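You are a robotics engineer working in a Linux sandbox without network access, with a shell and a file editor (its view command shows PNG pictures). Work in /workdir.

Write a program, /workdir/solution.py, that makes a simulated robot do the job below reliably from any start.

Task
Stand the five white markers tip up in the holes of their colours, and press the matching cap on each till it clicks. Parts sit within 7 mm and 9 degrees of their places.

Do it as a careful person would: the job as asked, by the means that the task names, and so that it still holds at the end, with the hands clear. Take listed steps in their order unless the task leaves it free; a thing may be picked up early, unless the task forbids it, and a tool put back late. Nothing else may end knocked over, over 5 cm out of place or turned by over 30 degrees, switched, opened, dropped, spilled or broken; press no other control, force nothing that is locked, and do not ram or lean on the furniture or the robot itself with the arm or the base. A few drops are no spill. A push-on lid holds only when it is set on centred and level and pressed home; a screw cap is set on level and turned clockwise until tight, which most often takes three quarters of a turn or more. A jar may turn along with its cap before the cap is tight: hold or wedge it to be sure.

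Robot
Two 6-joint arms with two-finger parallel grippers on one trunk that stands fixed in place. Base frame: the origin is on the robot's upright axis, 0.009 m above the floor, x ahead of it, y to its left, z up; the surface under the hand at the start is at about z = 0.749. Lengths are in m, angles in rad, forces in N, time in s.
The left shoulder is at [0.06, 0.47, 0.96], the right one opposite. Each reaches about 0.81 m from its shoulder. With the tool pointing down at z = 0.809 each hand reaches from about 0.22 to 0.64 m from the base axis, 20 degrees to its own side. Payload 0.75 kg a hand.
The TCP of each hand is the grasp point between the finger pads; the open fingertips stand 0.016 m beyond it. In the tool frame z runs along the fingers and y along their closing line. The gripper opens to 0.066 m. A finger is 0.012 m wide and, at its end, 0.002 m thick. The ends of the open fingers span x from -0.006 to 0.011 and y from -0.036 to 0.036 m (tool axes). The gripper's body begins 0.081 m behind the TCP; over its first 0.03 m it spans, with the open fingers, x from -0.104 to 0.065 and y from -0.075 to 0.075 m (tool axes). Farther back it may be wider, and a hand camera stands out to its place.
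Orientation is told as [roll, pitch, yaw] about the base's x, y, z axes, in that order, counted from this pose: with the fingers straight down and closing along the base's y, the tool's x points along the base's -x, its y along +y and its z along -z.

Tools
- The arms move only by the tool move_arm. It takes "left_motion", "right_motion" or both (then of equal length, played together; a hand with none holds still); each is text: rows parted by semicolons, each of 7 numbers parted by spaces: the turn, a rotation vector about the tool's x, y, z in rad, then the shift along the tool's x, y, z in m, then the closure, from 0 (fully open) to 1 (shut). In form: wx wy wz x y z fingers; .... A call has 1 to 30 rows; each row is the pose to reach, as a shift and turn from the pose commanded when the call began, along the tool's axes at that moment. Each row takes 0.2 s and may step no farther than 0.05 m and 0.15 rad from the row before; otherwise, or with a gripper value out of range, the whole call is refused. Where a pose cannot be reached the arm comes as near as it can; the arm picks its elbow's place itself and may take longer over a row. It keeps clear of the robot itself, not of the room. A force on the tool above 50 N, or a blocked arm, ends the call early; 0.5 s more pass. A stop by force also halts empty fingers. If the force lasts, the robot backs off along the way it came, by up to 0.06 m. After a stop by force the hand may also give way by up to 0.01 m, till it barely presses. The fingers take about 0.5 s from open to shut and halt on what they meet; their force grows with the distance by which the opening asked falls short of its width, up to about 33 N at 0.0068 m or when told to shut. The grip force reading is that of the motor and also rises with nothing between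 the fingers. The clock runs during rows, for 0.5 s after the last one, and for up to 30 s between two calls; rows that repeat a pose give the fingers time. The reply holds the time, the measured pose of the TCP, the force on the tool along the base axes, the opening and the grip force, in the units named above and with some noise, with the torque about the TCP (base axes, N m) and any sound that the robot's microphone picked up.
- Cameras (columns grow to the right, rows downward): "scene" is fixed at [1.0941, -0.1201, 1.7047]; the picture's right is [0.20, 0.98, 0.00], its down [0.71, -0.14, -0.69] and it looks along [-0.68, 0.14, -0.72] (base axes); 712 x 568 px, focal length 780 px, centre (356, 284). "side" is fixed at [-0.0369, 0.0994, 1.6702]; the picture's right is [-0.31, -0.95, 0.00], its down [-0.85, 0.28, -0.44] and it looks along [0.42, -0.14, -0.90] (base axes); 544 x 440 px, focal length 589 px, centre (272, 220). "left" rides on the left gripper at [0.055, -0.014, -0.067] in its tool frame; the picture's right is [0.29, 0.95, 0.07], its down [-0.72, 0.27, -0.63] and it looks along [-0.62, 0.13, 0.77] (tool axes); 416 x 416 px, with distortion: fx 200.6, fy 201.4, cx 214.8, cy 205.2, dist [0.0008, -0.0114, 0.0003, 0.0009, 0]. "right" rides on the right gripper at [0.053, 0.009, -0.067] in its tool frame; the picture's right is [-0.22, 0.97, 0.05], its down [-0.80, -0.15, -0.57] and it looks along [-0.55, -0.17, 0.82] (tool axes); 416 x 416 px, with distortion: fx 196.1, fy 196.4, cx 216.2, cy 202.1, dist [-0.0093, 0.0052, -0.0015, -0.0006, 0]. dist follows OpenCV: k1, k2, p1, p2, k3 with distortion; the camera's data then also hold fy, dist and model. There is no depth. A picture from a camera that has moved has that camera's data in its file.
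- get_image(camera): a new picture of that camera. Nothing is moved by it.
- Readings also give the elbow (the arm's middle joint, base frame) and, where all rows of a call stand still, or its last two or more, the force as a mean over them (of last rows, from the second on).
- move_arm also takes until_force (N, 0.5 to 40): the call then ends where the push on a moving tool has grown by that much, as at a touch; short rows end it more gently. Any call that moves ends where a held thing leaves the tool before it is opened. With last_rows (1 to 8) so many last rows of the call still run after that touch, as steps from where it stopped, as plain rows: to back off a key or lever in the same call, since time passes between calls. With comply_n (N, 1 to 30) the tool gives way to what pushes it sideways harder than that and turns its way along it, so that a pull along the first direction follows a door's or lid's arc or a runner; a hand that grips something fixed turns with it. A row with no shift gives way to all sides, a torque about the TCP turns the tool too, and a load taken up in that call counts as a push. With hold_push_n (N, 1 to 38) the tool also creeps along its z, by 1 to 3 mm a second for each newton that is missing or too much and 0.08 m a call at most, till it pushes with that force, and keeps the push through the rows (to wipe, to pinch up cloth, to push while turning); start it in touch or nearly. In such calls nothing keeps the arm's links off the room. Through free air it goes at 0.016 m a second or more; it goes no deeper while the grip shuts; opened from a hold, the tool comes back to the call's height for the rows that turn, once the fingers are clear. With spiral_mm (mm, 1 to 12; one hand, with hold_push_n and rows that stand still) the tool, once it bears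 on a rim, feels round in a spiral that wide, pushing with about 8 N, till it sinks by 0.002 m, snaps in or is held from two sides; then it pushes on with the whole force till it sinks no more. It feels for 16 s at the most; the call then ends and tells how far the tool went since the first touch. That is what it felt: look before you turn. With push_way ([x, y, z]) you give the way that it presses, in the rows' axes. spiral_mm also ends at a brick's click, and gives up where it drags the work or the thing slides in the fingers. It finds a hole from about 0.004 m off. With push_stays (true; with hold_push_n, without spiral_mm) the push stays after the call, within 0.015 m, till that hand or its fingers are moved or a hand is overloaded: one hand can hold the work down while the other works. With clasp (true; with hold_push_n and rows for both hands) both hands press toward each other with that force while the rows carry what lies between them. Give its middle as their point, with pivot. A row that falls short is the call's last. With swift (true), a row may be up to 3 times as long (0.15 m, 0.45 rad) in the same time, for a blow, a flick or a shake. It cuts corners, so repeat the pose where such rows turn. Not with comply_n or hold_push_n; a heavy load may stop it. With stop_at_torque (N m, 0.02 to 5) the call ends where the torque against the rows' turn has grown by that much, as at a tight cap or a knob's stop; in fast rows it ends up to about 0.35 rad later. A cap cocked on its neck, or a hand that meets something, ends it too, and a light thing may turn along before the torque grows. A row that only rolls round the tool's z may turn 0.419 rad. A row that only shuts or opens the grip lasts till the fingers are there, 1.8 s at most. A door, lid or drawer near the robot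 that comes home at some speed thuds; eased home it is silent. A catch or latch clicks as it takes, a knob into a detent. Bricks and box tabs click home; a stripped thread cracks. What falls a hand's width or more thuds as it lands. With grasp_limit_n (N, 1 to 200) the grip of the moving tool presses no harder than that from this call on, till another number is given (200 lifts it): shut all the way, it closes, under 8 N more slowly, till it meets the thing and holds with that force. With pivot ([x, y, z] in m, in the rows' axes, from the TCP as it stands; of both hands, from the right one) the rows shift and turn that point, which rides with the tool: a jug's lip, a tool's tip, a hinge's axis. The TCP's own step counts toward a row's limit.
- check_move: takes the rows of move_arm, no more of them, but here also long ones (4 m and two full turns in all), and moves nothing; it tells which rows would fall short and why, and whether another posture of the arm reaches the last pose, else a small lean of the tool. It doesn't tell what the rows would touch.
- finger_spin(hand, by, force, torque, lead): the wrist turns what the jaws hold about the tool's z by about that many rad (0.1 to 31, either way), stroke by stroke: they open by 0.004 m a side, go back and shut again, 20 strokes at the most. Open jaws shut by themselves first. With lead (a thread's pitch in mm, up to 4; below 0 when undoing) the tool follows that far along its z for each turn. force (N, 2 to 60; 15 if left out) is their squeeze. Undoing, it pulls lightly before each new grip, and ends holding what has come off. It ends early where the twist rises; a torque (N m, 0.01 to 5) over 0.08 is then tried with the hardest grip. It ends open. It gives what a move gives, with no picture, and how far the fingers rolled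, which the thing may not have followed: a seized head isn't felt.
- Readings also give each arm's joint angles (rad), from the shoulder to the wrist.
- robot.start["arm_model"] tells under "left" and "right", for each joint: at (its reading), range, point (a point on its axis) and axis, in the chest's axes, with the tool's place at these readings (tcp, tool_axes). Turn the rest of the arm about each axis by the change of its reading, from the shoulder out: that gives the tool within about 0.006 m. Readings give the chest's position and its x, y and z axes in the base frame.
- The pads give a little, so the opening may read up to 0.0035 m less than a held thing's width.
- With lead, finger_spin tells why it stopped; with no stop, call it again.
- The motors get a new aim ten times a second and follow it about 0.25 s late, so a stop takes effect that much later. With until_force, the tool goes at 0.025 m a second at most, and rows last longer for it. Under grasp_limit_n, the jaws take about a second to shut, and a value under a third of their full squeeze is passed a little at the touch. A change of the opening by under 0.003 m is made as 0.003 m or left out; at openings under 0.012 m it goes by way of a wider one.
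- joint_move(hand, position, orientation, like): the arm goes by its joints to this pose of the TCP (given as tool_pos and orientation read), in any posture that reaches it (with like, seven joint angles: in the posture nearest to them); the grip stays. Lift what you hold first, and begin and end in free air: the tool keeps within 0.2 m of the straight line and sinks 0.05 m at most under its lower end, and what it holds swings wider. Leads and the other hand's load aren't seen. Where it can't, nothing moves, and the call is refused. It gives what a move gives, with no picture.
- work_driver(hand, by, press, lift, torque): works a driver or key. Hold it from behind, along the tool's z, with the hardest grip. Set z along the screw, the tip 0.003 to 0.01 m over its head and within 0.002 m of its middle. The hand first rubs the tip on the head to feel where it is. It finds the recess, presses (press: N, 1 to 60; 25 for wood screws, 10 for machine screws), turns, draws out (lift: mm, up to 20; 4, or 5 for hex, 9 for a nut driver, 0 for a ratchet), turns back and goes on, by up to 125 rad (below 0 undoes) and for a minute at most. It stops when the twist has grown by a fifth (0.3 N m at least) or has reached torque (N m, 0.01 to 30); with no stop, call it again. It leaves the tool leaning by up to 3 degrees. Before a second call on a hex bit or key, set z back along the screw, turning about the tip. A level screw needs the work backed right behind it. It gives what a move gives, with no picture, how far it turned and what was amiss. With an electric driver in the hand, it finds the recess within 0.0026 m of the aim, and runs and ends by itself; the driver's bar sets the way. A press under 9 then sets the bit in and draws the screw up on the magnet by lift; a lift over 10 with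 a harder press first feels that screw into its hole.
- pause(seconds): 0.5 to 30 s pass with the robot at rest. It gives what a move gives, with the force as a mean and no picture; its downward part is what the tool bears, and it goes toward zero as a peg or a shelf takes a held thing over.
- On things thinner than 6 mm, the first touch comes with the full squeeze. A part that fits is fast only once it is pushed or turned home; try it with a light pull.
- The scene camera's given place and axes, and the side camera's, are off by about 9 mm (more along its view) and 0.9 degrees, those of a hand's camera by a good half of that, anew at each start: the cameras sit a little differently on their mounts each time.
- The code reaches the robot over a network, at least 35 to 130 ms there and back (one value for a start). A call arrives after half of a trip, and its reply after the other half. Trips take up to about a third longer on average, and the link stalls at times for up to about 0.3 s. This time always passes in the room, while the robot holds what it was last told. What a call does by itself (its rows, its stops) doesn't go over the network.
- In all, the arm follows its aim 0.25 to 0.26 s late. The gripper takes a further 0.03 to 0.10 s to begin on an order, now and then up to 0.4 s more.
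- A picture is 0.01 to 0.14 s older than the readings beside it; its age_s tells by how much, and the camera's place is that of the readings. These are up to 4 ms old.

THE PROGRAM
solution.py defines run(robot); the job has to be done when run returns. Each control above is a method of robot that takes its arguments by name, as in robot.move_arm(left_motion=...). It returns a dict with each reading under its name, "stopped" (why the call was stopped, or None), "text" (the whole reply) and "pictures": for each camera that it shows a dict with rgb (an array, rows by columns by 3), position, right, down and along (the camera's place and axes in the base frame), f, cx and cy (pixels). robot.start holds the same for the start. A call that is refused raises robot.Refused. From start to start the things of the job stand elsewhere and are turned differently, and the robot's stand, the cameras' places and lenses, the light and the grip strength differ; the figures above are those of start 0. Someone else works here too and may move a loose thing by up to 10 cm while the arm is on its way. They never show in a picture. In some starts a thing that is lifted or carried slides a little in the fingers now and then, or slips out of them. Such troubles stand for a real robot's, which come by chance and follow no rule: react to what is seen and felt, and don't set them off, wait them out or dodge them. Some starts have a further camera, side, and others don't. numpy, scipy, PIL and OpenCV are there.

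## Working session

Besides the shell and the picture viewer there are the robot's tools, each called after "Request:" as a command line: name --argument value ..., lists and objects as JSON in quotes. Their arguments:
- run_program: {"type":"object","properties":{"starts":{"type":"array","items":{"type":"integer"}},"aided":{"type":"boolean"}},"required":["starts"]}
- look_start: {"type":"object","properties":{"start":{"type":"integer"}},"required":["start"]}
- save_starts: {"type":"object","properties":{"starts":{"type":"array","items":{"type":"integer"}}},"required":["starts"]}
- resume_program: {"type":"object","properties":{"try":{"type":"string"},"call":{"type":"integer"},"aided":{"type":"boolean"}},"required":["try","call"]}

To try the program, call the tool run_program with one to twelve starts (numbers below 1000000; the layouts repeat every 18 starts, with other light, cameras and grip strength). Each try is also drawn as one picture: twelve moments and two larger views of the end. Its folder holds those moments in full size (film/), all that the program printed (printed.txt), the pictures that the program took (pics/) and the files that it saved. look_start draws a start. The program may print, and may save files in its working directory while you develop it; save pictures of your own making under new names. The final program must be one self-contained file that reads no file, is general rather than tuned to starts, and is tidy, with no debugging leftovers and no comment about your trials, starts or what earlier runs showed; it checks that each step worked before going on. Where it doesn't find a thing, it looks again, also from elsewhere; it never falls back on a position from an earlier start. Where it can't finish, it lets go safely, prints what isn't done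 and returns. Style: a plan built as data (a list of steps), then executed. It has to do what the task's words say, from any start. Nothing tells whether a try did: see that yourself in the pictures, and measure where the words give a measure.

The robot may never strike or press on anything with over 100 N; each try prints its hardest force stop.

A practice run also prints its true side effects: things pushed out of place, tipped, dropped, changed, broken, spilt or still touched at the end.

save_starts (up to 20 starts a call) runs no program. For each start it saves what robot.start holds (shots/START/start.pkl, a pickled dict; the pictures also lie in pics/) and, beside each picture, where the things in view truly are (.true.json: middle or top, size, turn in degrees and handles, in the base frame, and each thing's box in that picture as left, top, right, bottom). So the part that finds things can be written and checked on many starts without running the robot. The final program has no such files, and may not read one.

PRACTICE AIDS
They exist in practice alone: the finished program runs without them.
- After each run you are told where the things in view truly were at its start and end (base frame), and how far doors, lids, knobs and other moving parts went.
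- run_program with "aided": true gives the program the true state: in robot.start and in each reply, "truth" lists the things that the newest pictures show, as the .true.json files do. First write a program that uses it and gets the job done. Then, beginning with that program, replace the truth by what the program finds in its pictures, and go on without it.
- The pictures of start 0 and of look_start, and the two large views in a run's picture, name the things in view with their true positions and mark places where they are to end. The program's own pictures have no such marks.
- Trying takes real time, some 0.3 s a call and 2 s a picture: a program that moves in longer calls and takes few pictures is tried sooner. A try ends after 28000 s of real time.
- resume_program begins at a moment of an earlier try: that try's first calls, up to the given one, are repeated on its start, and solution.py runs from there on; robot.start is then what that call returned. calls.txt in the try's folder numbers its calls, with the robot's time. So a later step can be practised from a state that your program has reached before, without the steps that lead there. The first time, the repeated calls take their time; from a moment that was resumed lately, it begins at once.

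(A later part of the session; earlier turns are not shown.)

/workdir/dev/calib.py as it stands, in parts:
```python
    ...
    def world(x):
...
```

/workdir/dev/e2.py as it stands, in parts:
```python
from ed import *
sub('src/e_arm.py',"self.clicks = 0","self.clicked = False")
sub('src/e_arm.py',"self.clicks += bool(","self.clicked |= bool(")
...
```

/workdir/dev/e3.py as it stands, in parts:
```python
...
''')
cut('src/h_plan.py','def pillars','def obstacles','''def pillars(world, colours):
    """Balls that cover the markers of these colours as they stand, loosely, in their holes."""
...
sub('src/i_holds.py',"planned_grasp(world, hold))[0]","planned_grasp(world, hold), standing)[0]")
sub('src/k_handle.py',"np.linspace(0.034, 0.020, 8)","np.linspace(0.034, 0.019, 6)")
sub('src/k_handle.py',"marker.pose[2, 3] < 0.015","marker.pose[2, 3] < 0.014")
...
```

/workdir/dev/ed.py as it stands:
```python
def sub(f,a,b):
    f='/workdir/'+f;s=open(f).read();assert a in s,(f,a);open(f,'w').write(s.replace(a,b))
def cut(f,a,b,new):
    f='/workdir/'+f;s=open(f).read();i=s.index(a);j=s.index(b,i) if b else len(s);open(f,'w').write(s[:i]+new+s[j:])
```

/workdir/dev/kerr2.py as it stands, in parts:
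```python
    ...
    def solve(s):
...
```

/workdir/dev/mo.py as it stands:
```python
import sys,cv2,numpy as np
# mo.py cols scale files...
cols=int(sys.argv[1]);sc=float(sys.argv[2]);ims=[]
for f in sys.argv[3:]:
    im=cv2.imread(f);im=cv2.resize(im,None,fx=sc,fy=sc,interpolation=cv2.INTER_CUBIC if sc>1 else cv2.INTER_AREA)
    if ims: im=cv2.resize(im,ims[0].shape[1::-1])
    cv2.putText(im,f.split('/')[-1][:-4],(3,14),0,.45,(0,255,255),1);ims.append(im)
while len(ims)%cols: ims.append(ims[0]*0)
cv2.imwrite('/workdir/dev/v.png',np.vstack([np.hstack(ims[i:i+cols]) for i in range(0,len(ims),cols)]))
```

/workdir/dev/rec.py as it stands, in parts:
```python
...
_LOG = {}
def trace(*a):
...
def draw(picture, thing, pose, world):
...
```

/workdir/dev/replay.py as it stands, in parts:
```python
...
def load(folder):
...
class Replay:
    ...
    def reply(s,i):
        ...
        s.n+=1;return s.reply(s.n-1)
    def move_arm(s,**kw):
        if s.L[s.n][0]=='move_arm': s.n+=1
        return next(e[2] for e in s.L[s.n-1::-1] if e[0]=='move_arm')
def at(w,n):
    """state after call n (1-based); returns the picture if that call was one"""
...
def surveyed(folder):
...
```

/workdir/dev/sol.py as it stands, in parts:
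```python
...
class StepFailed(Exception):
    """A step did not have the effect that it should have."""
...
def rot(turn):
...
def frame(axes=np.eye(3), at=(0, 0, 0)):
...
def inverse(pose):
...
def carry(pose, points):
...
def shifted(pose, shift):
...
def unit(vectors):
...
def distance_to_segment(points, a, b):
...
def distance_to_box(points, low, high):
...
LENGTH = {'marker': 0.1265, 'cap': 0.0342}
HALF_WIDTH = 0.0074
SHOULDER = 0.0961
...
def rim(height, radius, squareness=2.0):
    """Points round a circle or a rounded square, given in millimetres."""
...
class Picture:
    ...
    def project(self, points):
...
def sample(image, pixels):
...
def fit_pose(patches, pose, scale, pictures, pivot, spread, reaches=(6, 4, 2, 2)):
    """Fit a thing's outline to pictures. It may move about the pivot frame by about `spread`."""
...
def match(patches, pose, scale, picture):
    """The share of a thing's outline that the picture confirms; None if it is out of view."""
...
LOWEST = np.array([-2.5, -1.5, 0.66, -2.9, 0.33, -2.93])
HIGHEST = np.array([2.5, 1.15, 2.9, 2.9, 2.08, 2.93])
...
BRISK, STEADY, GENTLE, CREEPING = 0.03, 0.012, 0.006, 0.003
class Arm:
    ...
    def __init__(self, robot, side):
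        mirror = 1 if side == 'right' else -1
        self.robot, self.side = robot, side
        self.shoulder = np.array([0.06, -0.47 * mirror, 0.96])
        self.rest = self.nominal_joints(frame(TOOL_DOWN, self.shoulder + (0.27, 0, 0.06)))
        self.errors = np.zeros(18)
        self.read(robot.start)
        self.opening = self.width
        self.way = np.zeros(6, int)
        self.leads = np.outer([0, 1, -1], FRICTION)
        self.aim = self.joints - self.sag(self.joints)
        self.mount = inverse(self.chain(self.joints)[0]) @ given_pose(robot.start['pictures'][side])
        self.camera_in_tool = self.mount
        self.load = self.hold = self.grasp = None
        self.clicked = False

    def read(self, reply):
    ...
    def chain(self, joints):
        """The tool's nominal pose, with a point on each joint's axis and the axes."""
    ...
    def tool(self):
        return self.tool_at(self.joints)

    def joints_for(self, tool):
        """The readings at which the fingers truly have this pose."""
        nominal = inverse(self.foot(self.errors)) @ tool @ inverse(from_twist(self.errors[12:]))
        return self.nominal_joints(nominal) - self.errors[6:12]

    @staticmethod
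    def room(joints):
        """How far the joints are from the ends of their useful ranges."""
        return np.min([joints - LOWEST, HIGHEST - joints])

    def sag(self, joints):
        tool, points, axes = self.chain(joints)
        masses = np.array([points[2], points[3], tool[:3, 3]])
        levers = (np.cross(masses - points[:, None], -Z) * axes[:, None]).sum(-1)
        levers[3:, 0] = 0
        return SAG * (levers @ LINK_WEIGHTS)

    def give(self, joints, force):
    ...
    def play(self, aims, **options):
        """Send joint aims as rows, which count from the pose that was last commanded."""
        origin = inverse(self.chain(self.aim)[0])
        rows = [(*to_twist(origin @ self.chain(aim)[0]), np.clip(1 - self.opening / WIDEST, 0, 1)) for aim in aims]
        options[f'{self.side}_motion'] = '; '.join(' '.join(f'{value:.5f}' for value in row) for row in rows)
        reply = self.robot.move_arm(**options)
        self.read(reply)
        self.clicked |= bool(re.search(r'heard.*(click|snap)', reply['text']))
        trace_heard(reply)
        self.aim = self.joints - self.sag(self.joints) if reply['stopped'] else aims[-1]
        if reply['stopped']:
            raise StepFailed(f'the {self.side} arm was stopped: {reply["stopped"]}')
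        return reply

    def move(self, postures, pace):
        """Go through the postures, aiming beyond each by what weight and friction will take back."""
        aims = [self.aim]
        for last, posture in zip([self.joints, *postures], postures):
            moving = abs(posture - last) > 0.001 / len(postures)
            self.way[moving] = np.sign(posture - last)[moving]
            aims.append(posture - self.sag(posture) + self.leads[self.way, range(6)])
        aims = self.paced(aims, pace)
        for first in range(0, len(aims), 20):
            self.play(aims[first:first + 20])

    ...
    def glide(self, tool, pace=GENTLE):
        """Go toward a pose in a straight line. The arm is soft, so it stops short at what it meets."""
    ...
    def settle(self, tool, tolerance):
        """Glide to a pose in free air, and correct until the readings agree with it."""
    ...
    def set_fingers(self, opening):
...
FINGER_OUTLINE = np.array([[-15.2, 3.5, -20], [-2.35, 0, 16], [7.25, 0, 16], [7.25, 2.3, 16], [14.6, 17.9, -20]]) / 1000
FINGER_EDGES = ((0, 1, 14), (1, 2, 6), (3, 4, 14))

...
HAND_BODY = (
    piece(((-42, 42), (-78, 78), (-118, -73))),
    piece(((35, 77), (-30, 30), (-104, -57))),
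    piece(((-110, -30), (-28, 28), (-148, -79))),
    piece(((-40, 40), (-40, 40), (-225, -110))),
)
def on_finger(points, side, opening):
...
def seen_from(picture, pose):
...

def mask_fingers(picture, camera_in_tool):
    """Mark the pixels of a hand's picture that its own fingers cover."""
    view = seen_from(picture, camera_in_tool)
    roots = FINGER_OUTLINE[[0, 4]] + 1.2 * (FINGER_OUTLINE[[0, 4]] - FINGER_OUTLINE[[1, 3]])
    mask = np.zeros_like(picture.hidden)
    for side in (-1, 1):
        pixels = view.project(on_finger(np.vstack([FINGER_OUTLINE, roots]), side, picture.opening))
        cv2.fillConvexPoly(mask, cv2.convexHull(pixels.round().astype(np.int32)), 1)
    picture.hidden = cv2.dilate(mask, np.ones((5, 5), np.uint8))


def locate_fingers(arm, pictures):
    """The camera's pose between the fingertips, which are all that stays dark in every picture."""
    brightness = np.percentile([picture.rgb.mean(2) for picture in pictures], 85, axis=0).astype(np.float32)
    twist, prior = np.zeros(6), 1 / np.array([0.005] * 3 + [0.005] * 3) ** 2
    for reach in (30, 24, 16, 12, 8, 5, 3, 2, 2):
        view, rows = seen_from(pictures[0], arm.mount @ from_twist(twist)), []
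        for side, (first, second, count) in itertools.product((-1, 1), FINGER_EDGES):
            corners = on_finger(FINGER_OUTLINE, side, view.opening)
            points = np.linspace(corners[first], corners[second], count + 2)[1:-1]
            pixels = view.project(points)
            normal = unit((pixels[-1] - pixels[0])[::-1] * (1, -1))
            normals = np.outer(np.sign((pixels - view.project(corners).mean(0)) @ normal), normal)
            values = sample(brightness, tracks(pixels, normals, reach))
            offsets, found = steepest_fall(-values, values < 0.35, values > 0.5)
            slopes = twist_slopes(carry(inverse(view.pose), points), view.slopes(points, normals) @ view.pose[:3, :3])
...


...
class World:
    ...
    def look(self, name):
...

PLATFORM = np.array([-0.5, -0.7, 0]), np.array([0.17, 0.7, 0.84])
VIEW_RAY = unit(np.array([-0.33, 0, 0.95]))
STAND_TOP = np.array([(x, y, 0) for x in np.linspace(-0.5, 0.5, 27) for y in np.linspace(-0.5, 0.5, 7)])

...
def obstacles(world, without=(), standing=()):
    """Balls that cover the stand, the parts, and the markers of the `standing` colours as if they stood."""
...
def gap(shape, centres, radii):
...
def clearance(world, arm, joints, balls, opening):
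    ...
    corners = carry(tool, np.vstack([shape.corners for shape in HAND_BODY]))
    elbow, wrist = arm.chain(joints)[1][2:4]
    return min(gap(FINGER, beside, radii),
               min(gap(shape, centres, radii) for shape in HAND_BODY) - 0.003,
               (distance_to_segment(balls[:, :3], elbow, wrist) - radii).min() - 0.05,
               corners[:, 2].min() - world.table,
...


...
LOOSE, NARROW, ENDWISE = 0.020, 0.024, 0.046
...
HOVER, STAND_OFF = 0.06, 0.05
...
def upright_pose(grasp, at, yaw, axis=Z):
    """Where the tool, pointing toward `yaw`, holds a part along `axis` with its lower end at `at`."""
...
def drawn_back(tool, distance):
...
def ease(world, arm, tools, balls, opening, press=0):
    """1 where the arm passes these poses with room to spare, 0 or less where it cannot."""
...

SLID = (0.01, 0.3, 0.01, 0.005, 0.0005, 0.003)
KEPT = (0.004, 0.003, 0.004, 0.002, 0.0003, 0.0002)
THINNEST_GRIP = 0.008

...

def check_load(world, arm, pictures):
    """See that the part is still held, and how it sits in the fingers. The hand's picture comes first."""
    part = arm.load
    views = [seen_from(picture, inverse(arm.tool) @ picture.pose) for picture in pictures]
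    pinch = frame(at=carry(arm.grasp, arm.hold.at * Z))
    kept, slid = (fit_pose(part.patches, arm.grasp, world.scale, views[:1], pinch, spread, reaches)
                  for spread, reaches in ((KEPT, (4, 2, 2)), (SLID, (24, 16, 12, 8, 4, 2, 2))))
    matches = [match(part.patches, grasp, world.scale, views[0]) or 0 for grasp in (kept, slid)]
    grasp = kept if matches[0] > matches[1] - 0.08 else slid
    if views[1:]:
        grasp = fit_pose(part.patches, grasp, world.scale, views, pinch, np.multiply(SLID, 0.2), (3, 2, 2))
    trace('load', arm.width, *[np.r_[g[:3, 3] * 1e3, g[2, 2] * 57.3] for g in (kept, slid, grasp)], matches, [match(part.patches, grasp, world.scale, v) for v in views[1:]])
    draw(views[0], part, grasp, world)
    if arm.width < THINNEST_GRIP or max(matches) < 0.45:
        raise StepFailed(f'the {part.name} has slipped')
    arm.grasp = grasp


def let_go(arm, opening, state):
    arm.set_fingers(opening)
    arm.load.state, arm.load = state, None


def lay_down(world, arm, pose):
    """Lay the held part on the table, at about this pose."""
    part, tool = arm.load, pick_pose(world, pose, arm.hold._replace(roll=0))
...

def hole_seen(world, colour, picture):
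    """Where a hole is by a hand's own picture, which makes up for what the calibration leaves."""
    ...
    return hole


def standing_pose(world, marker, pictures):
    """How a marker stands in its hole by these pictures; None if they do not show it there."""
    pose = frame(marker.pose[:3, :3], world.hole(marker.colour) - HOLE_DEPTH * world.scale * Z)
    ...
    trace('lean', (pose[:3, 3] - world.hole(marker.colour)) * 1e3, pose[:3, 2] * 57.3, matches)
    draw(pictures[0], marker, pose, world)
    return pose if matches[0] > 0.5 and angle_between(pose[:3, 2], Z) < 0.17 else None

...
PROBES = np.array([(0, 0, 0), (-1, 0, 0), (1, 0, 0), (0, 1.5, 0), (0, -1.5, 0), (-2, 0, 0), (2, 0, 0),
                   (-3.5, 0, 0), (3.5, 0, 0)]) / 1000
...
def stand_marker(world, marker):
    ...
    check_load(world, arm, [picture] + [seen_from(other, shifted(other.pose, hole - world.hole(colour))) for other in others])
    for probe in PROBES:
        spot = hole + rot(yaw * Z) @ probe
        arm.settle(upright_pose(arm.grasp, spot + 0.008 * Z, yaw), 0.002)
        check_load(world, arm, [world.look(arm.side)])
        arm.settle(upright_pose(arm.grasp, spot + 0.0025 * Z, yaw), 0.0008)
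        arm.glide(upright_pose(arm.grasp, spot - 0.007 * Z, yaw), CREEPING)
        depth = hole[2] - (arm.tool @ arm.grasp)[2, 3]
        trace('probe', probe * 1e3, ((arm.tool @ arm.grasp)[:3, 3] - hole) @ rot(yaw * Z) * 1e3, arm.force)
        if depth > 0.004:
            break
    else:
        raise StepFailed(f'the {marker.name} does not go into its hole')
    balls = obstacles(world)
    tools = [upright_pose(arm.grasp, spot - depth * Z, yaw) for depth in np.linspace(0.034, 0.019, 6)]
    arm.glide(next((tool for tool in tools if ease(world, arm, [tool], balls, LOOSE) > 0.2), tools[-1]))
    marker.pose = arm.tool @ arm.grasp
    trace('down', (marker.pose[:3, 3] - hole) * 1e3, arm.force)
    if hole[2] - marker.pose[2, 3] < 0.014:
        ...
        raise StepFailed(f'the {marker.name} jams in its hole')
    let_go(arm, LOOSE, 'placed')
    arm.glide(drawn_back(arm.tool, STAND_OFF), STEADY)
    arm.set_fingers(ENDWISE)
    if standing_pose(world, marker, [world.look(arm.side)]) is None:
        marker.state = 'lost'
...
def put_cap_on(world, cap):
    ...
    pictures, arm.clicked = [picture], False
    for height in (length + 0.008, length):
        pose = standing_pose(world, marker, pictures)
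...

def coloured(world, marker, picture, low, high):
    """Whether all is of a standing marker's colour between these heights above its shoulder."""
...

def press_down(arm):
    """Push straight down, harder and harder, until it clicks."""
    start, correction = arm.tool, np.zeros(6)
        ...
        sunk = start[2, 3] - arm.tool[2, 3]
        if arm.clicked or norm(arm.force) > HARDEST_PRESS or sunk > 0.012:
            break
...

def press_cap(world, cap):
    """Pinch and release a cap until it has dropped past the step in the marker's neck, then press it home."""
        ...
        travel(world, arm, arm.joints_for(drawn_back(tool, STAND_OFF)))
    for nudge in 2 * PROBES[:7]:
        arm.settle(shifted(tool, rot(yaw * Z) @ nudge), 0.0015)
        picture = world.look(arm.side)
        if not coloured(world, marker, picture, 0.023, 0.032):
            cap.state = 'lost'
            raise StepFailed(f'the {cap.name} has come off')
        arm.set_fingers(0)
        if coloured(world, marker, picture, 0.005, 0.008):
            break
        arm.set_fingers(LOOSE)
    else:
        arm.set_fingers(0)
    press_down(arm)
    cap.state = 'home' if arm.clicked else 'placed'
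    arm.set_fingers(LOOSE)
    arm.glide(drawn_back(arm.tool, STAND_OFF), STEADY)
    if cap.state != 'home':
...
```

```bash
cd /workdir && grep -B4 "fingers missed" runs/011_start118/trace.txt | cut -c1-200 | head -12; grep -A2 -B9 "FAILED" runs/011_start114/trace.txt | grep -v "identify\|stand \[\|plan\|take" | cut -c1-200; rm -f dev/v.png; python dev/mo.py 2 0.8 runs/011_start118/d0076* runs/011_start118/d0080*
```

```text
264 load 0.014 [-52.4   0.2  -9.5  20.3] [-51.7  -0.2 -12.3  21.4] [-52.4   0.2  -9.5  20.3] [0.68, 0.68] []
269 plan red marker 0.965 left (0.052, 0.42, 0, 0, 0.024) [0.96, 0.82, 0.7, -0.7, -0.59, -0.51] None
272 take red marker [ 0.9 -1.9  0.8] 0.883
279 take red marker [-0.6  0.5 -0.3] 0.872
286 FAILED stand the red marker in its hole the fingers missed the red marker
--
296 identify red marker [0.81, 0]
296 plan red marker 0.965 left (0.052, 0.42, 0, 0, 0.024) [0.96, 0.82, 0.7, -0.7, -0.59, -0.51] None
298 take red marker [-0.1 -0.5  0.4] 0.892
305 take red marker [0.5 0.3 0.5] 0.859
312 FAILED stand the red marker in its hole the fingers missed the red marker
--
276 press 4 [ 1.5 -0.3 -0.6] [-3.3  0.2  7.9]
277 press 8 [ 1.2 -0.5 -0.9] [-1.8 -0.4 11.1]
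278 HEARD heard: snap
278 press 12 [ 0.8 -0.  -1.9] [-1.2  0.9 15.1]
281 STEP put the green cap on
291 FAILED put the green cap on the green cap is no longer where it was
292 STEP put the green cap on
--
348 gripped 0.014 [ 4.3 -0.7  0.5] [ 3.  -0.4 10.2] [22.4 -0.4 13.4] [-56.5  -0.   -9.6]
350 load 0.014 [22.1  0.2 13.4 -9.6] [22.8 -0.  11.1 -6.2] [22.1  0.2 13.4 -9.6] [0.75, 0.82] []
354 load 0.014 [22.   0.2 13.3 -9.6] [23.3 -0.3 10.5 -8.3] [23.3 -0.3 10.5 -8.3] [0.6, 0.77] []
354 lean [  0.4  -0.  -39.2] [-0.2 -0.4 57.3] [0.94]
358 load 0.014 [23.3 -0.4 10.5 -8.3] [24.  -0.6  9.1 -7.2] [24.  -0.6  9.1 -7.2] [0.77, 0.88] []
358 lean [  0.2   0.2 -39.3] [-0.1 -0.6 57.3] [0.92, 0.92]
364 over [ 3.   6.9 29.4] [-4.3  1.2 22.8]
365 FAILED put the blue cap on the blue cap does not go over the tip
370 STEP put the blue cap on
--
420 gripped 0.014 [1.5 1.  0.1] [ 3.6 -0.1 10.8] [21.4 -0.1 19. ] [-52.   -0.  -24.1]
422 load 0.014 [ 21.5  -0.   19.1 -24.1] [ 20.9  -0.2  20.4 -26.3] [ 21.5  -0.   19.1 -24.1] [0.92, 0.96] []
427 load 0.014 [ 21.4   0.1  19.  -24.1] [ 21.3   0.1  19.  -24.7] [ 21.4   0.1  19.  -24.1] [0.99, 1.0] []
427 lean [  0.1   0.  -40.2] [ 0.7  0.5 57.3] [0.88]
431 load 0.014 [ 21.3   0.1  19.  -24.1] [ 21.4   0.1  18.9 -24.1] [ 21.3   0.1  19.  -24.1] [1.0, 1.0] []
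431 lean [ -0.    0.1 -41.7] [ 0.5  1.7 57.3] [0.18, 0.94]
431 FAILED put the purple cap on the purple marker was not seen in its hole
439 STEP put the purple cap on
--
452 gripped 0.014 [-1.4 -0.1 -0.3] [ 1.8  0.1 11.4] [19.6  0.1 19.7] [-52.   -0.2 -24.2]
454 load 0.014 [ 20.2  -0.   19.7 -24.2] [ 19.5  -0.2  21.1 -26.3] [ 20.2  -0.   19.7 -24.2] [0.88, 0.94] []
459 load 0.014 [ 20.2   0.1  19.8 -24.2] [ 20.5   0.1  19.3 -22. ] [ 20.2   0.1  19.8 -24.2] [0.99, 0.97] []
459 lean [ -0.    0.  -40.6] [ 0.6  0.5 57.3] [0.88]
462 load 0.014 [ 20.2   0.1  19.9 -24.2] [ 20.5   0.1  19.4 -22.1] [ 20.2   0.1  19.9 -24.2] [0.99, 0.99] []
462 lean [  0.1   0.1 -41.9] [ 0.4  2.2 57.3] [0.27, 0.94]
462 FAILED put the purple cap on the purple marker was not seen in its hole
469 STEP put the purple cap on
--
479 gripped 0.014 [3.6 3.4 0.5] [ 3.2  0.3 11.4] [21.   0.3 19.6] [-52.   -0.1 -24.1]
481 load 0.014 [ 21.1  -0.1  19.6 -24.1] [ 20.3  -0.2  20.9 -27.8] [ 21.1  -0.1  19.6 -24.1] [0.96, 0.95] []
486 load 0.014 [ 20.9   0.1  19.6 -24.1] [ 20.9   0.2  19.5 -25.2] [ 20.9   0.1  19.6 -24.1] [0.97, 0.97] []
486 lean [  0.    0.  -40.7] [ 0.7  0.5 57.3] [0.85]
492 load 0.014 [ 20.9   0.1  19.5 -24.1] [ 20.7   0.1  19.7 -25.4] [ 20.9   0.1  19.5 -24.1] [0.99, 0.99] []
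492 lean [  0.1   0.1 -41.5] [ 0.4  1.7 57.3] [0.18, 0.94]
492 FAILED put the purple cap on the purple marker was not seen in its hole
499 STEP put the purple cap on
```

View /workdir/dev/v.png

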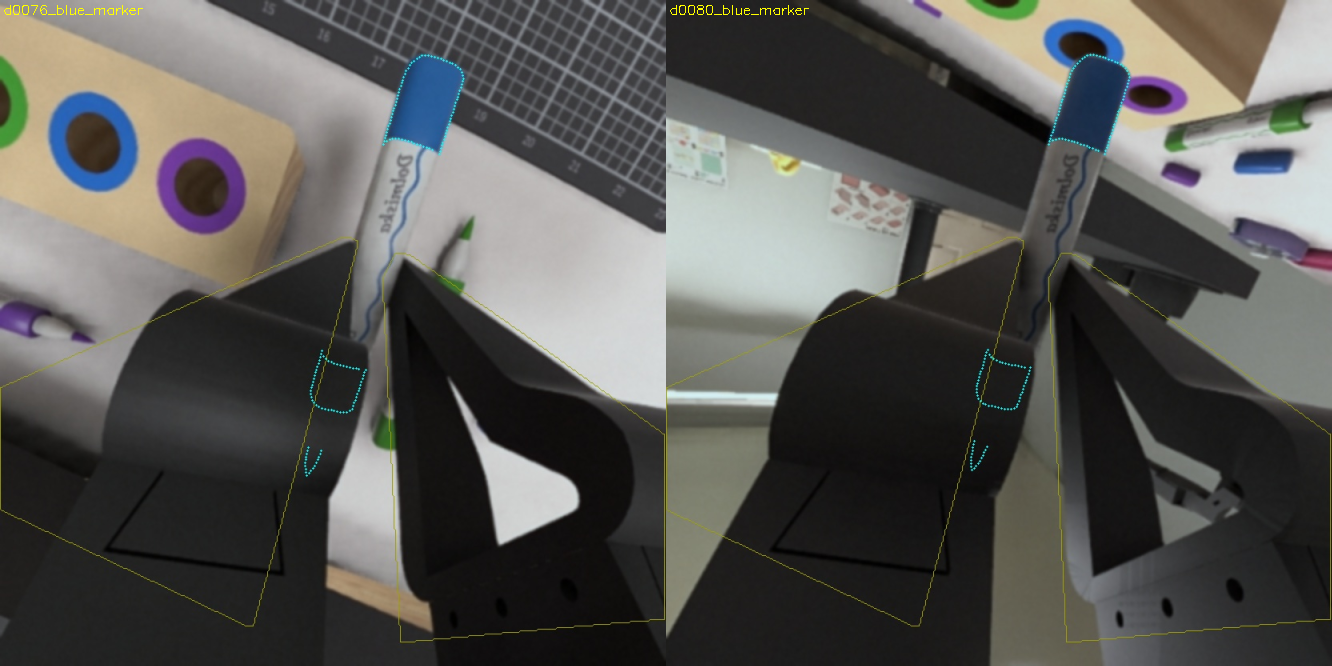

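```bash
cd /workdir/dev && python t_set.py 011_start118 271 286 | cut -c1-150; python - <<'E'
from replay import *
np.set_printoptions(precision=3)
w,P=surveyed('/workdir/runs/011_start118');a=w.arms[0];L=w.robot.L
for n in (278,285): 
    at(w,n);print(a.joints,a.tool[:3,3],a.tool[:3,2],a.force);print([l for l in L[n-1][2]['text'].split('\n') if not l.startswith(('left_','right_','time','chest'))])
    print([distance_to_box(carry(a.tool,s.corners),*PLATFORM).min() for s in HAND_BODY],carry(a.tool,HAND_BODY[2].corners).min(0))
p=at(w,76);C=a.camera_in_tool;print(C[:3,3])
for u in ((117,181),(226,214),(319,234),(230,228),(207,308)):
    d=C[:3,:3]@np.linalg.solve(p.lens,[*u,1]);print(u,unit(d))
print([e[2]['file'] for e in L[63:76] if 'file' in e[2]])
import collections
for f in glob.glob('/workdir/runs/011_*'):
    print(collections.Counter(re.sub(r'[\d.]+','#',l)[:90] for e in load(f)[1] if e[0]=='move_arm' for l in e[2]['text'].split('\n') if not l.startswith(('left_','right_','time','chest'))))
E
cd ..; rm -f dev/v.png; python dev/mo.py 3 0.6 runs/011_start118/d0066* runs/011_start118/d0070* runs/011_start114/d0354*cap* runs/011_start114/d0358*cap* runs/011_start114/d0427*marker* runs/011_start114/d0431*marker*
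```

```text
271 l 4 daim [-101.8  -12.    24.9  173.2  -30.9  282.4] dq [-100.7  -15.5   26.5  172.1  -31.2  279.7] dx [  7.2 -13.7   5.1]
273 l 8 daim [  -3.1  187.7   19.7  166.7 -136.1 -206.9] dq [  -4.   161.    16.5  160.6 -127.4 -192.2] dx [ -0.1  -0.6 -39.5]
274 l 1 daim [ 6.1  6.6  1.9  2.  -3.9 -4.1] dq [0. 0. 0. 0. 0. 0.] dx [0. 0. 0.]
275 l 1 daim [ 1.9  2.6  1.8  0.7 -2.7 -1.5] dq [0. 0. 0. 0. 0. 0.] dx [0. 0. 0.]
276 l 1 daim [ 1.9  1.   1.8  0.2 -1.1 -0.5] dq [0. 0. 0. 0. 0. 0.] dx [0. 0. 0.]
277 l 1 daim [ 1.8  0.4  1.8  0.  -0.4 -0.2] dq [0. 0. 0. 0. 0. 0.] dx [0. 0. 0.]
278 l 1 daim [ 1.9  0.1  1.7 -0.1 -0.1  0. ] dq [0. 0. 0. 0. 0. 0.] dx [0. 0. 0.]
280 l 3 daim [   2.3   72.2    2.6   80.6  -47.2 -101.8] dq [0. 0. 0. 0. 0. 0.] dx [0. 0. 0.]
281 l 4 daim [ 2.  -0.1  0.6 -0.2  0.   0.1] dq [ 0.1 -0.3  3.2  4.3 -2.5 -2.8] dx [-0.5  0.5 -0.3]
282 l 4 daim [  0.7   2.9 -21.7   2.4  -1.5  -2.9] dq [  1.9   6.4 -11.5  -3.6  -2.3   5.1] dx [ 2.9 -2.8 -0.4]
283 l 4 daim [ 0.4 -2.9 21.4 -2.4  1.5  2.9] dq [ 0.4 -8.2 12.8  3.1 -1.6  2.2] dx [-2.9  2.8  0.4]
284 l 4 daim [ -0.    2.  -15.    1.5  -1.1  -2. ] dq [  0.1   5.  -11.6 -13.6  12.8  10.3] dx [ 1.5 -0.6  0.5]
285 l 4 daim [ 0.1 -2.1 13.9 -1.7  1.1  2.1] dq [ 0.5 -1.7  3.9  7.  -4.5 -9. ] dx [-0.2  0.3 -0.1]
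286 l 2 daim [-0.  0.  0. -0.  0.  0.] dq [-0.5  3.1  0.1 -1.1  0.7  0. ] dx [-0.6  0.4 -0.7]
[-0.741  0.183  2.555  0.838  0.594  0.835] [0.284 0.38  0.788] [ 0.261  0.309 -0.914] [ 0.3 -1.1  2.5]
["left joints allow a turn about the tool's z of: [0.0, -3.84]"]
[0.01030637304502105, 0.0973209181092456, 0.007667568829518606, 0.04487631243671503] [0.16  0.238 0.816]
[-0.738  0.184  2.551  0.835  0.596  0.841] [0.285 0.38  0.788] [ 0.26   0.31  -0.914] [ 0.6 -0.3  1.5]
["left joints allow a turn about the tool's z of: [0.0, -3.84]"]
[0.011180724205413856, 0.09820742654262136, 0.008578841620910466, 0.04565257860739619] [0.161 0.238 0.816]
[ 0.047 -0.023 -0.071]
(117, 181) [-0.614 -0.266  0.743]
(226, 214) [-0.635  0.268  0.724]
(319, 234) [-0.502  0.633  0.59 ]
(230, 228) [-0.674  0.301  0.675]
(207, 308) [-0.891  0.258  0.373]
['/workdir/runs/011_start118/pics/081_left.png', '/workdir/runs/011_start118/pics/086_left.png', '/workdir/runs/011_start118/pics/093_left.png']
Counter({"left joints allow a turn about the tool's z of: [#, -#]": 284, "right joints allow a turn about the tool's z of: [#, -#]": 65, 'heard: snap': 5, 'left hand out of reach, approached as far as the arm can: row # (row #: the arm would meet': 2})
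Counter({"left joints allow a turn about the tool's z of: [#, -#]": 256, "right joints allow a turn about the tool's z of: [#, -#]": 110, 'heard: snap': 5})
Counter({"left joints allow a turn about the tool's z of: [#, -#]": 516, "right joints allow a turn about the tool's z of: [#, -#]": 63, 'left hand out of reach, approached as far as the arm can: row # (row #: the arm would meet': 18, "right joints allow a turn about the tool's z of: [#, #]": 2, 'heard: snap': 1})
Counter({"right joints allow a turn about the tool's z of: [#, -#]": 269, "left joints allow a turn about the tool's z of: [#, -#]": 81, 'heard: snap': 5})
```

View /workdir/dev/v.png

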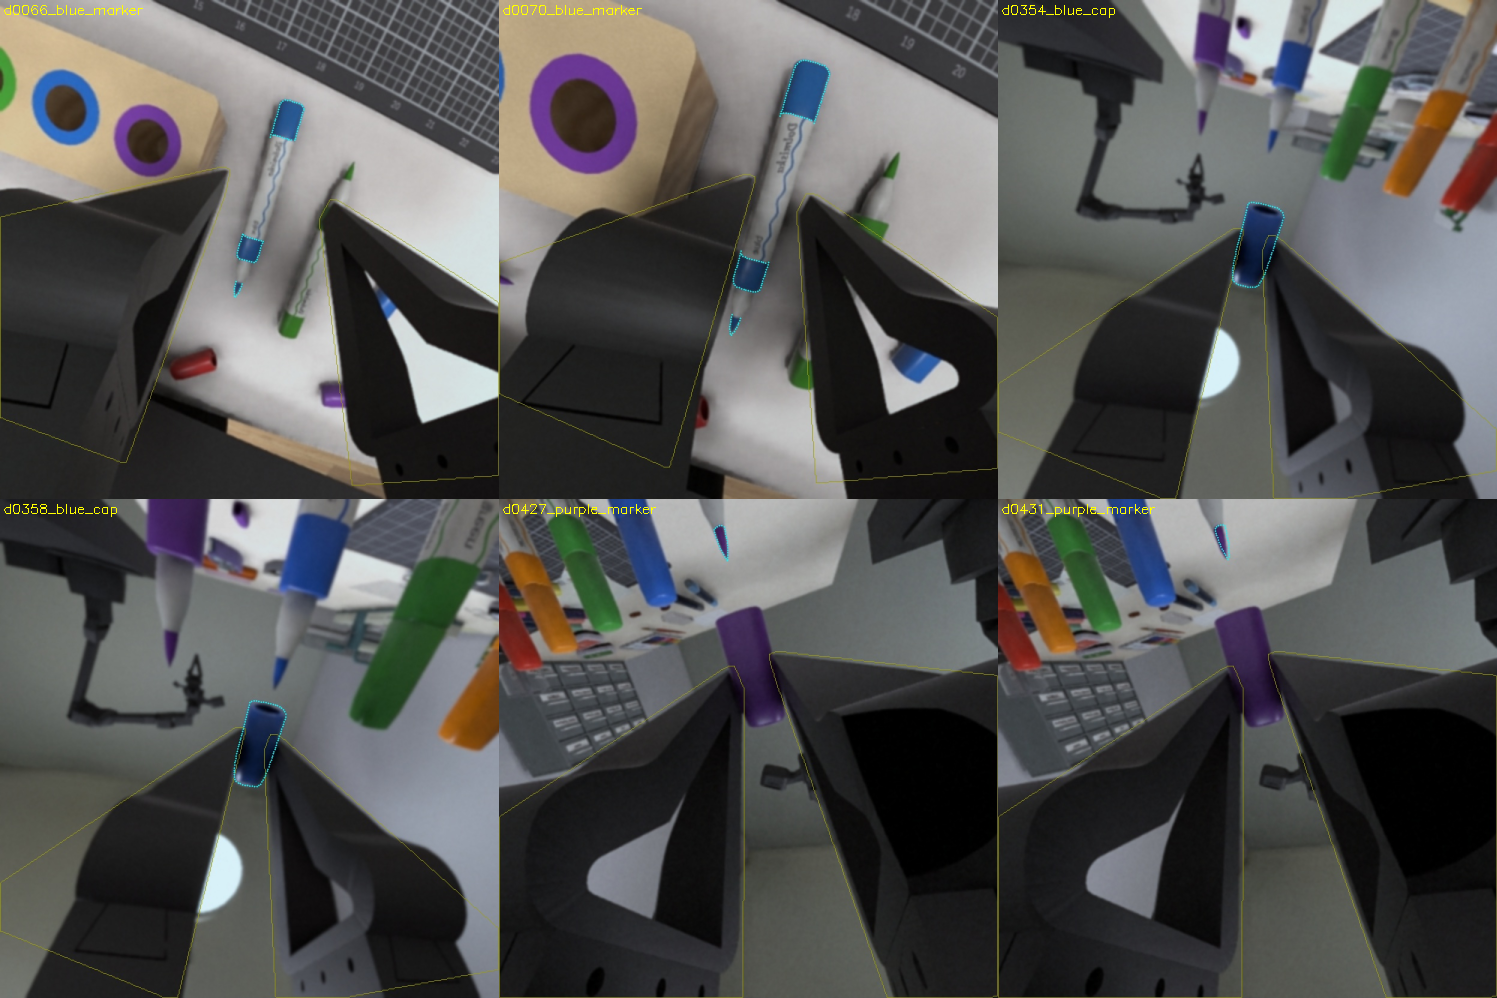

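```bash
cd /workdir/dev && python - <<'E'
from replay import *
np.set_printoptions(precision=3)
for f in sorted(glob.glob('/workdir/runs/011_*')):
    r=Replay(f);w=World(r);k=0
    for n,e in enumerate(r.L,1):
        if e[0]=='move_arm' and 'out of reach' in e[2]['text']:
            k+=1
            if k>3 and k%5: continue
            a=w.arms['left_motion' not in e[1]];a.read(e[2]);T=a.chain(a.joints)[0]
            edge=np.array([(0.17,y,.84) for y in np.arange(-.7,.7,.005)])
            print(f[-3:],n,[l for l in e[2]['text'].split('\n') if 'reach' in l][0][57:200],a.joints,T[:3,3],[round(1e3*gap(s,carry(inverse(T),edge),0)) for s in HAND_BODY])
E
cd ..; grep -A22 "^370 STEP" runs/011_start114/trace.txt | grep "load\|lean\|over\|plan" | cut -c1-150
python - <<'E'
import re,glob,numpy as np
np.set_printoptions(precision=1,suppress=True)
for f in sorted(glob.glob('/workdir/runs/011_*/trace.txt')):
    for l in open(f):
        if ' STEP ' in l: step=l.strip()
        if ' load ' in l:
            v=[np.array(x.replace(',',' ').split(),float) for x in re.findall(r'\[(.*?)\]',l)]
            if v[3][1]-v[3][0]>.08: print(f[-13:-10],l.split()[0],step[-28:],v[1]-v[0],v[3])
E
grep -c probe runs/011_*/trace.txt; grep -h -A1 "HEARD" runs/011_*/trace.txt | grep press | awk '{printf "%s ", $3}'; grep -h coloured runs/011_*/trace.txt | awk '{printf "%s:%s ", substr($3,4),substr($4,1,4)}'
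```

```text
111 254  row 5 (row 5: the arm would meet the robot's body; short by 0.008 m and 0.0 rad) [-1.099  0.531  1.899  0.57   0.815  1.123] [0.31  0.153 0.778] [28, 96, -1, 43]
111 256  row 2 (row 2: the arm would meet the robot's body; short by 0.004 m and 0.0 rad) [-1.095  0.541  1.89   0.571  0.812  1.125] [0.312 0.151 0.775] [29, 96, 0, 43]
118 280  row 1 (row 1: the arm would meet the robot's body; short by 0.005 m and 0.0 rad) [-0.741  0.183  2.555  0.838  0.594  0.835] [0.284 0.377 0.787] [9, 70, -3, 28]
118 299  row 8 (row 8: the arm would meet the robot's body; short by 0.005 m and 0.0 rad) [-0.744  0.159  2.566  0.809  0.609  0.868] [0.28  0.38  0.791] [7, 69, -4, 29]
118 306  row 3 (row 3: the arm would meet the robot's body; short by 0.008 m and 0.0 rad) [-0.738  0.198  2.56   0.84   0.584  0.829] [0.281 0.38  0.782] [6, 68, -4, 26]
118 506  row 9 (row 9: the arm would meet the robot's body; short by 0.008 m and 0.0 rad) [-0.737  0.172  2.567  0.819  0.597  0.849] [0.28  0.381 0.788] [6, 69, -3, 26]
118 691  row 2 (row 2: the arm would meet the robot's body; short by 0.007 m and 0.017 rad) [-1.029  0.532  1.972  0.194  1.041  0.302] [0.247 0.224 0.766] [1, 38, 51, 39]
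118 764  row 2 (row 2: the arm would meet the robot's body; short by 0.004 m and 0.0 rad) [-0.736  0.203  2.556  0.837  0.58   0.82 ] [0.282 0.379 0.781] [6, 69, -3, 25]
372 plan blue cap 0.722 left (0.019, 0.15, 0, 0, 0.024) [1.0, 0.85, 0.72, 0.03, 0.01, 0.0] None
381 load 0.014 [22.8  0.1 13.2 -8.3] [23.  -0.1 11.8 -5.4] [22.8  0.1 13.2 -8.3] [0.8, 0.78] []
385 load 0.014 [22.9 -0.  13.1 -8.3] [24.  -0.5 11.  -8. ] [24.  -0.5 11.  -8. ] [0.67, 0.86] []
385 lean [  0.   -0.1 -39.2] [-0.2  0.1 57.3] [0.92]
389 load 0.014 [23.9 -0.5 10.9 -8. ] [24.3 -0.8  9.7 -6.4] [23.9 -0.5 10.9 -8. ] [0.78, 0.73] []
389 lean [  0.6   0.4 -38.7] [-0.5  0.6 57.3] [0.94, 0.91]
394 over [0.4 2.  9.8] [-3.3  0.8  4.2]
114 67 d the red marker in its hole [ 0.3  0.1 -0.7 -0.1] [0.7 0.8]
114 354 337 STEP put the blue cap on [ 1.3 -0.5 -2.8  1.3] [0.6 0.8]
114 358 337 STEP put the blue cap on [ 0.7 -0.2 -1.4  1.1] [0.8 0.9]
114 385 370 STEP put the blue cap on [ 1.1 -0.5 -2.1  0.3] [0.7 0.9]
runs/011_start111/trace.txt:7
runs/011_start114/trace.txt:5
runs/011_start118/trace.txt:1
runs/011_start121/trace.txt:6
16 20 20 20 24 12 12 12 16 12 8 8 12 12 16 16 23:1.00 05:1.00 23:1.00 05:1.00 23:1.00 05:1.00 23:1.00 05:1.00 23:0.93 05:1.00 23:1.00 05:0.13 23:0.93 05:1.00 23:0.93 05:1.00 23:1.00 05:1.00 23:0.73 05:1.00 23:1.00 05:1.00 23:0.80 05:1.00 23:1.00 05:1.00 23:0.86 05:0.06 23:1.00 05:1.00 23:0.93 05:1.00 23:1.00 05:1.00 23:1.00 05:1.00 
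```

```bash
cd /workdir/dev && cat > e4.py <<'E'
from ed import *
cut('src/f_hand.py','def mask_fingers','def locate_fingers','''def mask_fingers(picture, camera_in_tool, sides=(-1, 1)):
    """Mark the pixels of a hand's picture that its own fingers cover."""
    view, mask = seen_from(picture, camera_in_tool), np.zeros_like(picture.hidden)
    for side in sides:
        pixels = view.project(on_finger(np.vstack([FINGER_OUTLINE, FINGER_ROOT]), side, picture.opening))
        cv2.fillConvexPoly(mask, cv2.convexHull(pixels.round().astype(np.int32)), 1)
    picture.hidden = cv2.dilate(mask, np.ones((5, 5), np.uint8))


''')
sub('src/f_hand.py','FINGER_EDGES =','FINGER_ROOT = np.array([[19, 3, -38], [23, 3, -60], [23, 37, -60], [-31, 3, -63], [-31, 37, -63]]) / 1000\nFINGER_EDGES =')
sub('src/h_plan.py','PLATFORM = np.array([-0.5, -0.7, 0]), np.array([0.17, 0.7, 0.84])\n','PLATFORM = np.array([-0.5, -0.7, 0]), np.array([0.17, 0.7, 0.84])\nPLATFORM_EDGE = PLATFORM[1] * (1, 0, 1) + np.outer(np.linspace(-0.2, 0.2, 41), Y)\n')
sub('src/h_plan.py','''    elbow, wrist = arm.chain(joints)[1][2:4]
''','''    nominal, (_, _, elbow, wrist, _, _), _ = arm.chain(joints)
    edge = carry(inverse(nominal), PLATFORM_EDGE + nominal[1, 3] * Y)
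''')
sub('src/h_plan.py','''               (distance_to_segment(''','''               min(gap(shape, edge, 0.005) for shape in HAND_BODY),
               (distance_to_segment(''')
sub('src/e_arm.py','''    @staticmethod
    def room(joints):
        """How far the joints are from the ends of their useful ranges."""
        return np.min([joints - LOWEST, HIGHEST - joints])
''','''    def room(self, joints):
        """How far the joints are from the ends of their useful ranges, and from postures that were refused."""
        return min([np.min([joints - LOWEST, HIGHEST - joints]),
                    *(abs(joints - posture).max() - 0.06 for posture in self.refused)])
''')
sub('src/e_arm.py','self.clicked = False','self.clicked, self.refused = False, []')
cut('src/e_arm.py',"        self.aim = self.joints - self.sag(self.joints) if reply['stopped']",'    def move','''        out_of_reach = 'out of reach' in reply['text']
        if out_of_reach:
            self.refused.append(aims[-1])
        if out_of_reach or reply['stopped']:
            self.aim = self.joints - self.sag(self.joints)
            raise StepFailed(f'the {self.side} arm fell short ({reply["stopped"] or "out of reach"})')
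        self.aim = aims[-1]

''')
cut('src/k_handle.py','def check_load','def let_go','''def check_load(world, arm, pictures):
    """See that the part is still held, and how it sits in the fingers. The hand's picture comes first."""
    part = arm.load
    if arm.width < THINNEST_GRIP:
        raise StepFailed(f'the {part.name} has slipped out')
    own, *others = (seen_from(picture, inverse(arm.tool) @ picture.pose) for picture in pictures)
    mask_fingers(own, arm.camera_in_tool, [np.sign(arm.camera_in_tool[1, 3])])
    pinch = frame(at=carry(arm.grasp, arm.hold.at * Z))

    def fitted(turn, spread, reaches):
        start = pinch @ frame(rot(turn * Y)) @ inverse(pinch) @ arm.grasp
        grasp = fit_pose(part.patches, start, world.scale, [own], pinch, spread, reaches)
        return match(part.patches, grasp, world.scale, own) or 0, grasp

    kept = fitted(0, KEPT, (4, 2, 2))
    slid = max((fitted(turn, SLID, (24, 16, 12, 8, 4, 2, 2)) for turn in ([0] if kept[0] > 0.5 else SWIVELS)),
               key=lambda fit: fit[0])
    arm.grasp = slid[1] if slid[0] > max(0.45, kept[0] + 0.12) else kept[1]
    if others:
        arm.grasp = fit_pose(part.patches, arm.grasp, world.scale, [own, *others], pinch, SLID / 5, (3, 2, 2))
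    trace('load', arm.width, *[np.r_[g[:3, 3] * 1e3, np.degrees(np.arcsin(g[2, 2]))] for g in (kept[1], slid[1], arm.grasp)], [float(kept[0]), float(slid[0])])
    draw(own, part, arm.grasp, world)


''')
sub('src/k_handle.py','''SLID = (0.01, 0.3, 0.01, 0.005, 0.0005, 0.003)
KEPT = (0.004, 0.003, 0.004, 0.002, 0.0003, 0.0002)
''','''SLID = np.array([0.01, 0.3, 0.01, 0.005, 0.0005, 0.003])
KEPT = np.array([0.004, 0.003, 0.004, 0.002, 0.0003, 0.0002])
SWIVELS = np.linspace(-0.9, 0.9, 7)
''')
sub('src/k_handle.py',"return pose if matches[0] > 0.5 and","return pose if max(matches) > 0.5 and")
sub('src/k_handle.py',"    draw(pictures[0], marker, pose, world)","    draw(pictures[-1], marker, pose, world)")
sub('src/k_handle.py',"def hole_seen",'''def along(arm, entrance, height, yaw):
    """Where the tool holds its part on the z of this frame, with the lower end at that height."""
    return upright_pose(arm.grasp, carry(entrance, height * Z), yaw, entrance[:3, 2])


def poise(world, arm, entrance, yaw):
    """Hold the part just above where it is to go in, and check on it. Returns the picture."""
    arm.settle(along(arm, entrance, 0.008, yaw), 0.002)
    picture = world.look(arm.side)
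    check_load(world, arm, [picture])
    return picture


def dips_in(arm, entrance, yaw, tolerance):
    """Lower the part a little way, too little to push hard if it meets a rim. Returns whether it went in."""
    arm.settle(along(arm, entrance, 0.0025, yaw), tolerance)
    arm.glide(along(arm, entrance, -0.007, yaw), CREEPING)
    trace('probe', ((arm.tool @ arm.grasp)[:3, 3] - entrance[:3, 3]) @ rot(yaw * Z) * 1e3, arm.force)
    return depth_in(arm, entrance) > 0.004


def depth_in(arm, entrance):
    return entrance[2, 3] - (arm.tool @ arm.grasp)[2, 3]


def hole_seen''')
cut('src/k_handle.py',"    for probe in PROBES:\n        spot = hole","    let_go(arm, LOOSE, 'placed')\n    arm.glide(drawn",'''    for probe in PROBES:
        entrance = frame(at=hole + rot(yaw * Z) @ probe)
        poise(world, arm, entrance, yaw)
        if dips_in(arm, entrance, yaw, 0.0008):
            break
    else:
        arm.glide(along(arm, entrance, 0.015, yaw))
        raise StepFailed(f'the {marker.name} does not go into its hole')
    balls = obstacles(world)
    tools = [along(arm, entrance, -depth, yaw) for depth in np.linspace(0.034, 0.019, 6)]
    arm.glide(next((tool for tool in tools if ease(world, arm, [tool], balls, LOOSE) > 0.2), tools[-1]))
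    trace('down', depth_in(arm, entrance) * 1e3, arm.force)
    if depth_in(arm, entrance) < 0.014:
        arm.glide(along(arm, entrance, 0.015, yaw))
        raise StepFailed(f'the {marker.name} jams in its hole')
    marker.pose = arm.tool @ arm.grasp
''')
cut('src/k_handle.py',"    for height in (length + 0.008, length):","    let_go(arm, LOOSE, 'placed')\n\n\ndef coloured",'''    marker.pose = standing_pose(world, marker, pictures, marker.pose)
    for probe in 2 * PROBES[:7]:
        pictures.append(poise(world, arm, marker.pose @ frame(at=length * Z), yaw))
        pose = standing_pose(world, marker, pictures[-2:])
        if pose is None:
            raise StepFailed(f'the {marker.name} was not seen in its hole')
        marker.pose, tip = pose, shifted(pose @ frame(at=length * Z), rot(yaw * Z) @ probe)
        if dips_in(arm, tip, yaw, 0.0012):
            arm.glide(along(arm, tip, -0.023, yaw), CREEPING)
            break
    trace('over', depth_in(arm, tip) * 1e3, arm.force)
    if depth_in(arm, tip) < 0.013:
        arm.glide(along(arm, tip, 0.015, yaw))
        raise StepFailed(f'the {cap.name} does not go over the tip')
    cap.pose, cap.approach = arm.tool @ arm.grasp, (arm, arm.grasp, yaw)
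''')
sub('src/k_handle.py','''def standing_pose(world, marker, pictures):
    """How a marker stands in its hole by these pictures; None if they do not show it there."""''','''def standing_pose(world, marker, pictures, otherwise=None):
    """How a marker stands in its hole, if these pictures show it there."""''')
sub('src/k_handle.py',"< 0.17 else None","< 0.17 else otherwise")
cut('src/k_handle.py','def coloured','def press_down','''def neck_is_covered(world, marker, picture):
    """Whether the cap has come down far enough to hide a standing marker's white neck."""
    axis = carry(marker.pose, np.outer(SHOULDER + np.linspace(0.005, 0.008, 4), Z) * world.scale)
    toward = unit((picture.eye - axis[0]) * (1, 1, 0))
    points = np.vstack([axis + HALF_WIDTH * toward + side * np.cross(Z, toward) for side in (-0.003, 0, 0.003)])
    trace('covered', np.mean(sample(picture.labels, picture.project(points)) > 0))
    return np.mean(sample(picture.labels, picture.project(points)) > 0) > 0.6


''')
sub('src/k_handle.py','''def press_down(arm):
    """Push straight down, harder and harder, until it clicks."""''','''def press_down(arm, farthest):
    """Push straight down, harder and harder, until it clicks or the hand has sunk that far."""''')
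sub('src/k_handle.py','sunk > 0.012','sunk > farthest')
sub('src/k_handle.py','''def press_cap(world, cap):''','''def press_on_top(world, arm, marker, yaw):
    """Press on a cap with the flank of the shut fingers, which does not depend on how well the pads grip."""
    top = carry(marker.pose, (SHOULDER + LENGTH['cap']) * world.scale * Z)
    arm.glide(upright_pose(FLANK, top + 0.018 * Z, yaw))
    arm.set_fingers(0)
    arm.settle(upright_pose(FLANK, top + 0.005 * Z, yaw), 0.0015)
    arm.glide(upright_pose(FLANK, top, yaw), CREEPING)
    press_down(arm, 0.012)
    arm.glide(upright_pose(FLANK, top + 0.015 * Z, yaw))


def press_cap(world, cap):''')
sub('src/f_hand.py','FINGER_EDGES =','FLANK = frame(rot(-1.77 * Y), (0.0113, 0, -0.004))\nFINGER_EDGES =')
cut('src/k_handle.py',"    for nudge in 2 * PROBES[:7]:","    arm.glide(drawn_back(arm.tool, STAND_OFF), STEADY)\n    if cap.state","""    for nudge in 2 * PROBES[:7]:
        arm.settle(shifted(tool, rot(yaw * Z) @ nudge), 0.0015)
        covered = neck_is_covered(world, marker, world.look(arm.side))
        arm.set_fingers(0)
        if arm.width < THINNEST_GRIP:
            cap.state = 'lost'
            raise StepFailed(f'the {cap.name} has come off')
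        if covered:
            press_down(arm, 0.006)
        arm.set_fingers(LOOSE)
        if covered:
            break
    if not arm.clicked:
        press_on_top(world, arm, marker, yaw)
    cap.state = 'home' if arm.clicked else 'placed'
""")
open('/workdir/dev/m2.py','w').write('''_pd = press_down


def press_down(arm, farthest):
    _LOG['k'] = _LOG.get('k', 0) + (farthest < 0.01)
    if farthest > 0.01 or _LOG['k'] % 2: trace('TOP' if farthest > 0.01 else 'PINCH'); _pd(arm, farthest)
''')
E
python e4.py; python build.py rec m1 m2; python - <<'E'
from sol import *
T=upright_pose(FLANK,np.zeros(3),0);print(carry(T,FINGER_OUTLINE).round(4))
E
timeout 300 python t_sim.py "[10,28,46,70,88,130,148,3,21,13,123]"
```

```text
[[-0.0104  0.0035  0.0291]
 [ 0.0223  0.      0.0094]
 [ 0.0204  0.      0.    ]
 [ 0.0204  0.0023  0.    ]
 [-0.0163  0.0179 -0.0001]]
10 10 531 om> pm> oc> rm> rc>  13s
28 10 539 pm> oc> om> gm> rm> rc> pc>  13s
46 nomake
70 10 531 om> pm> oc> gm> bm> pm> rc>  15s
88 10 539 !purpleM !purpleM !purpleM bm> om> !purpleM !purpleM !purpleM oc> rc> LEFT  14s
130 10 531 pm> oc> rc>  11s
148 10 539 om> pm> oc> bm> gm> rm> rc> pc>  16s
3 3 647 gm> om> bc> rc>  14s
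21 nomake
13 13 538 bm> rm> gm> pc> rc> oc> bc>  14s
123 3 647 bc> rc>  11s
```

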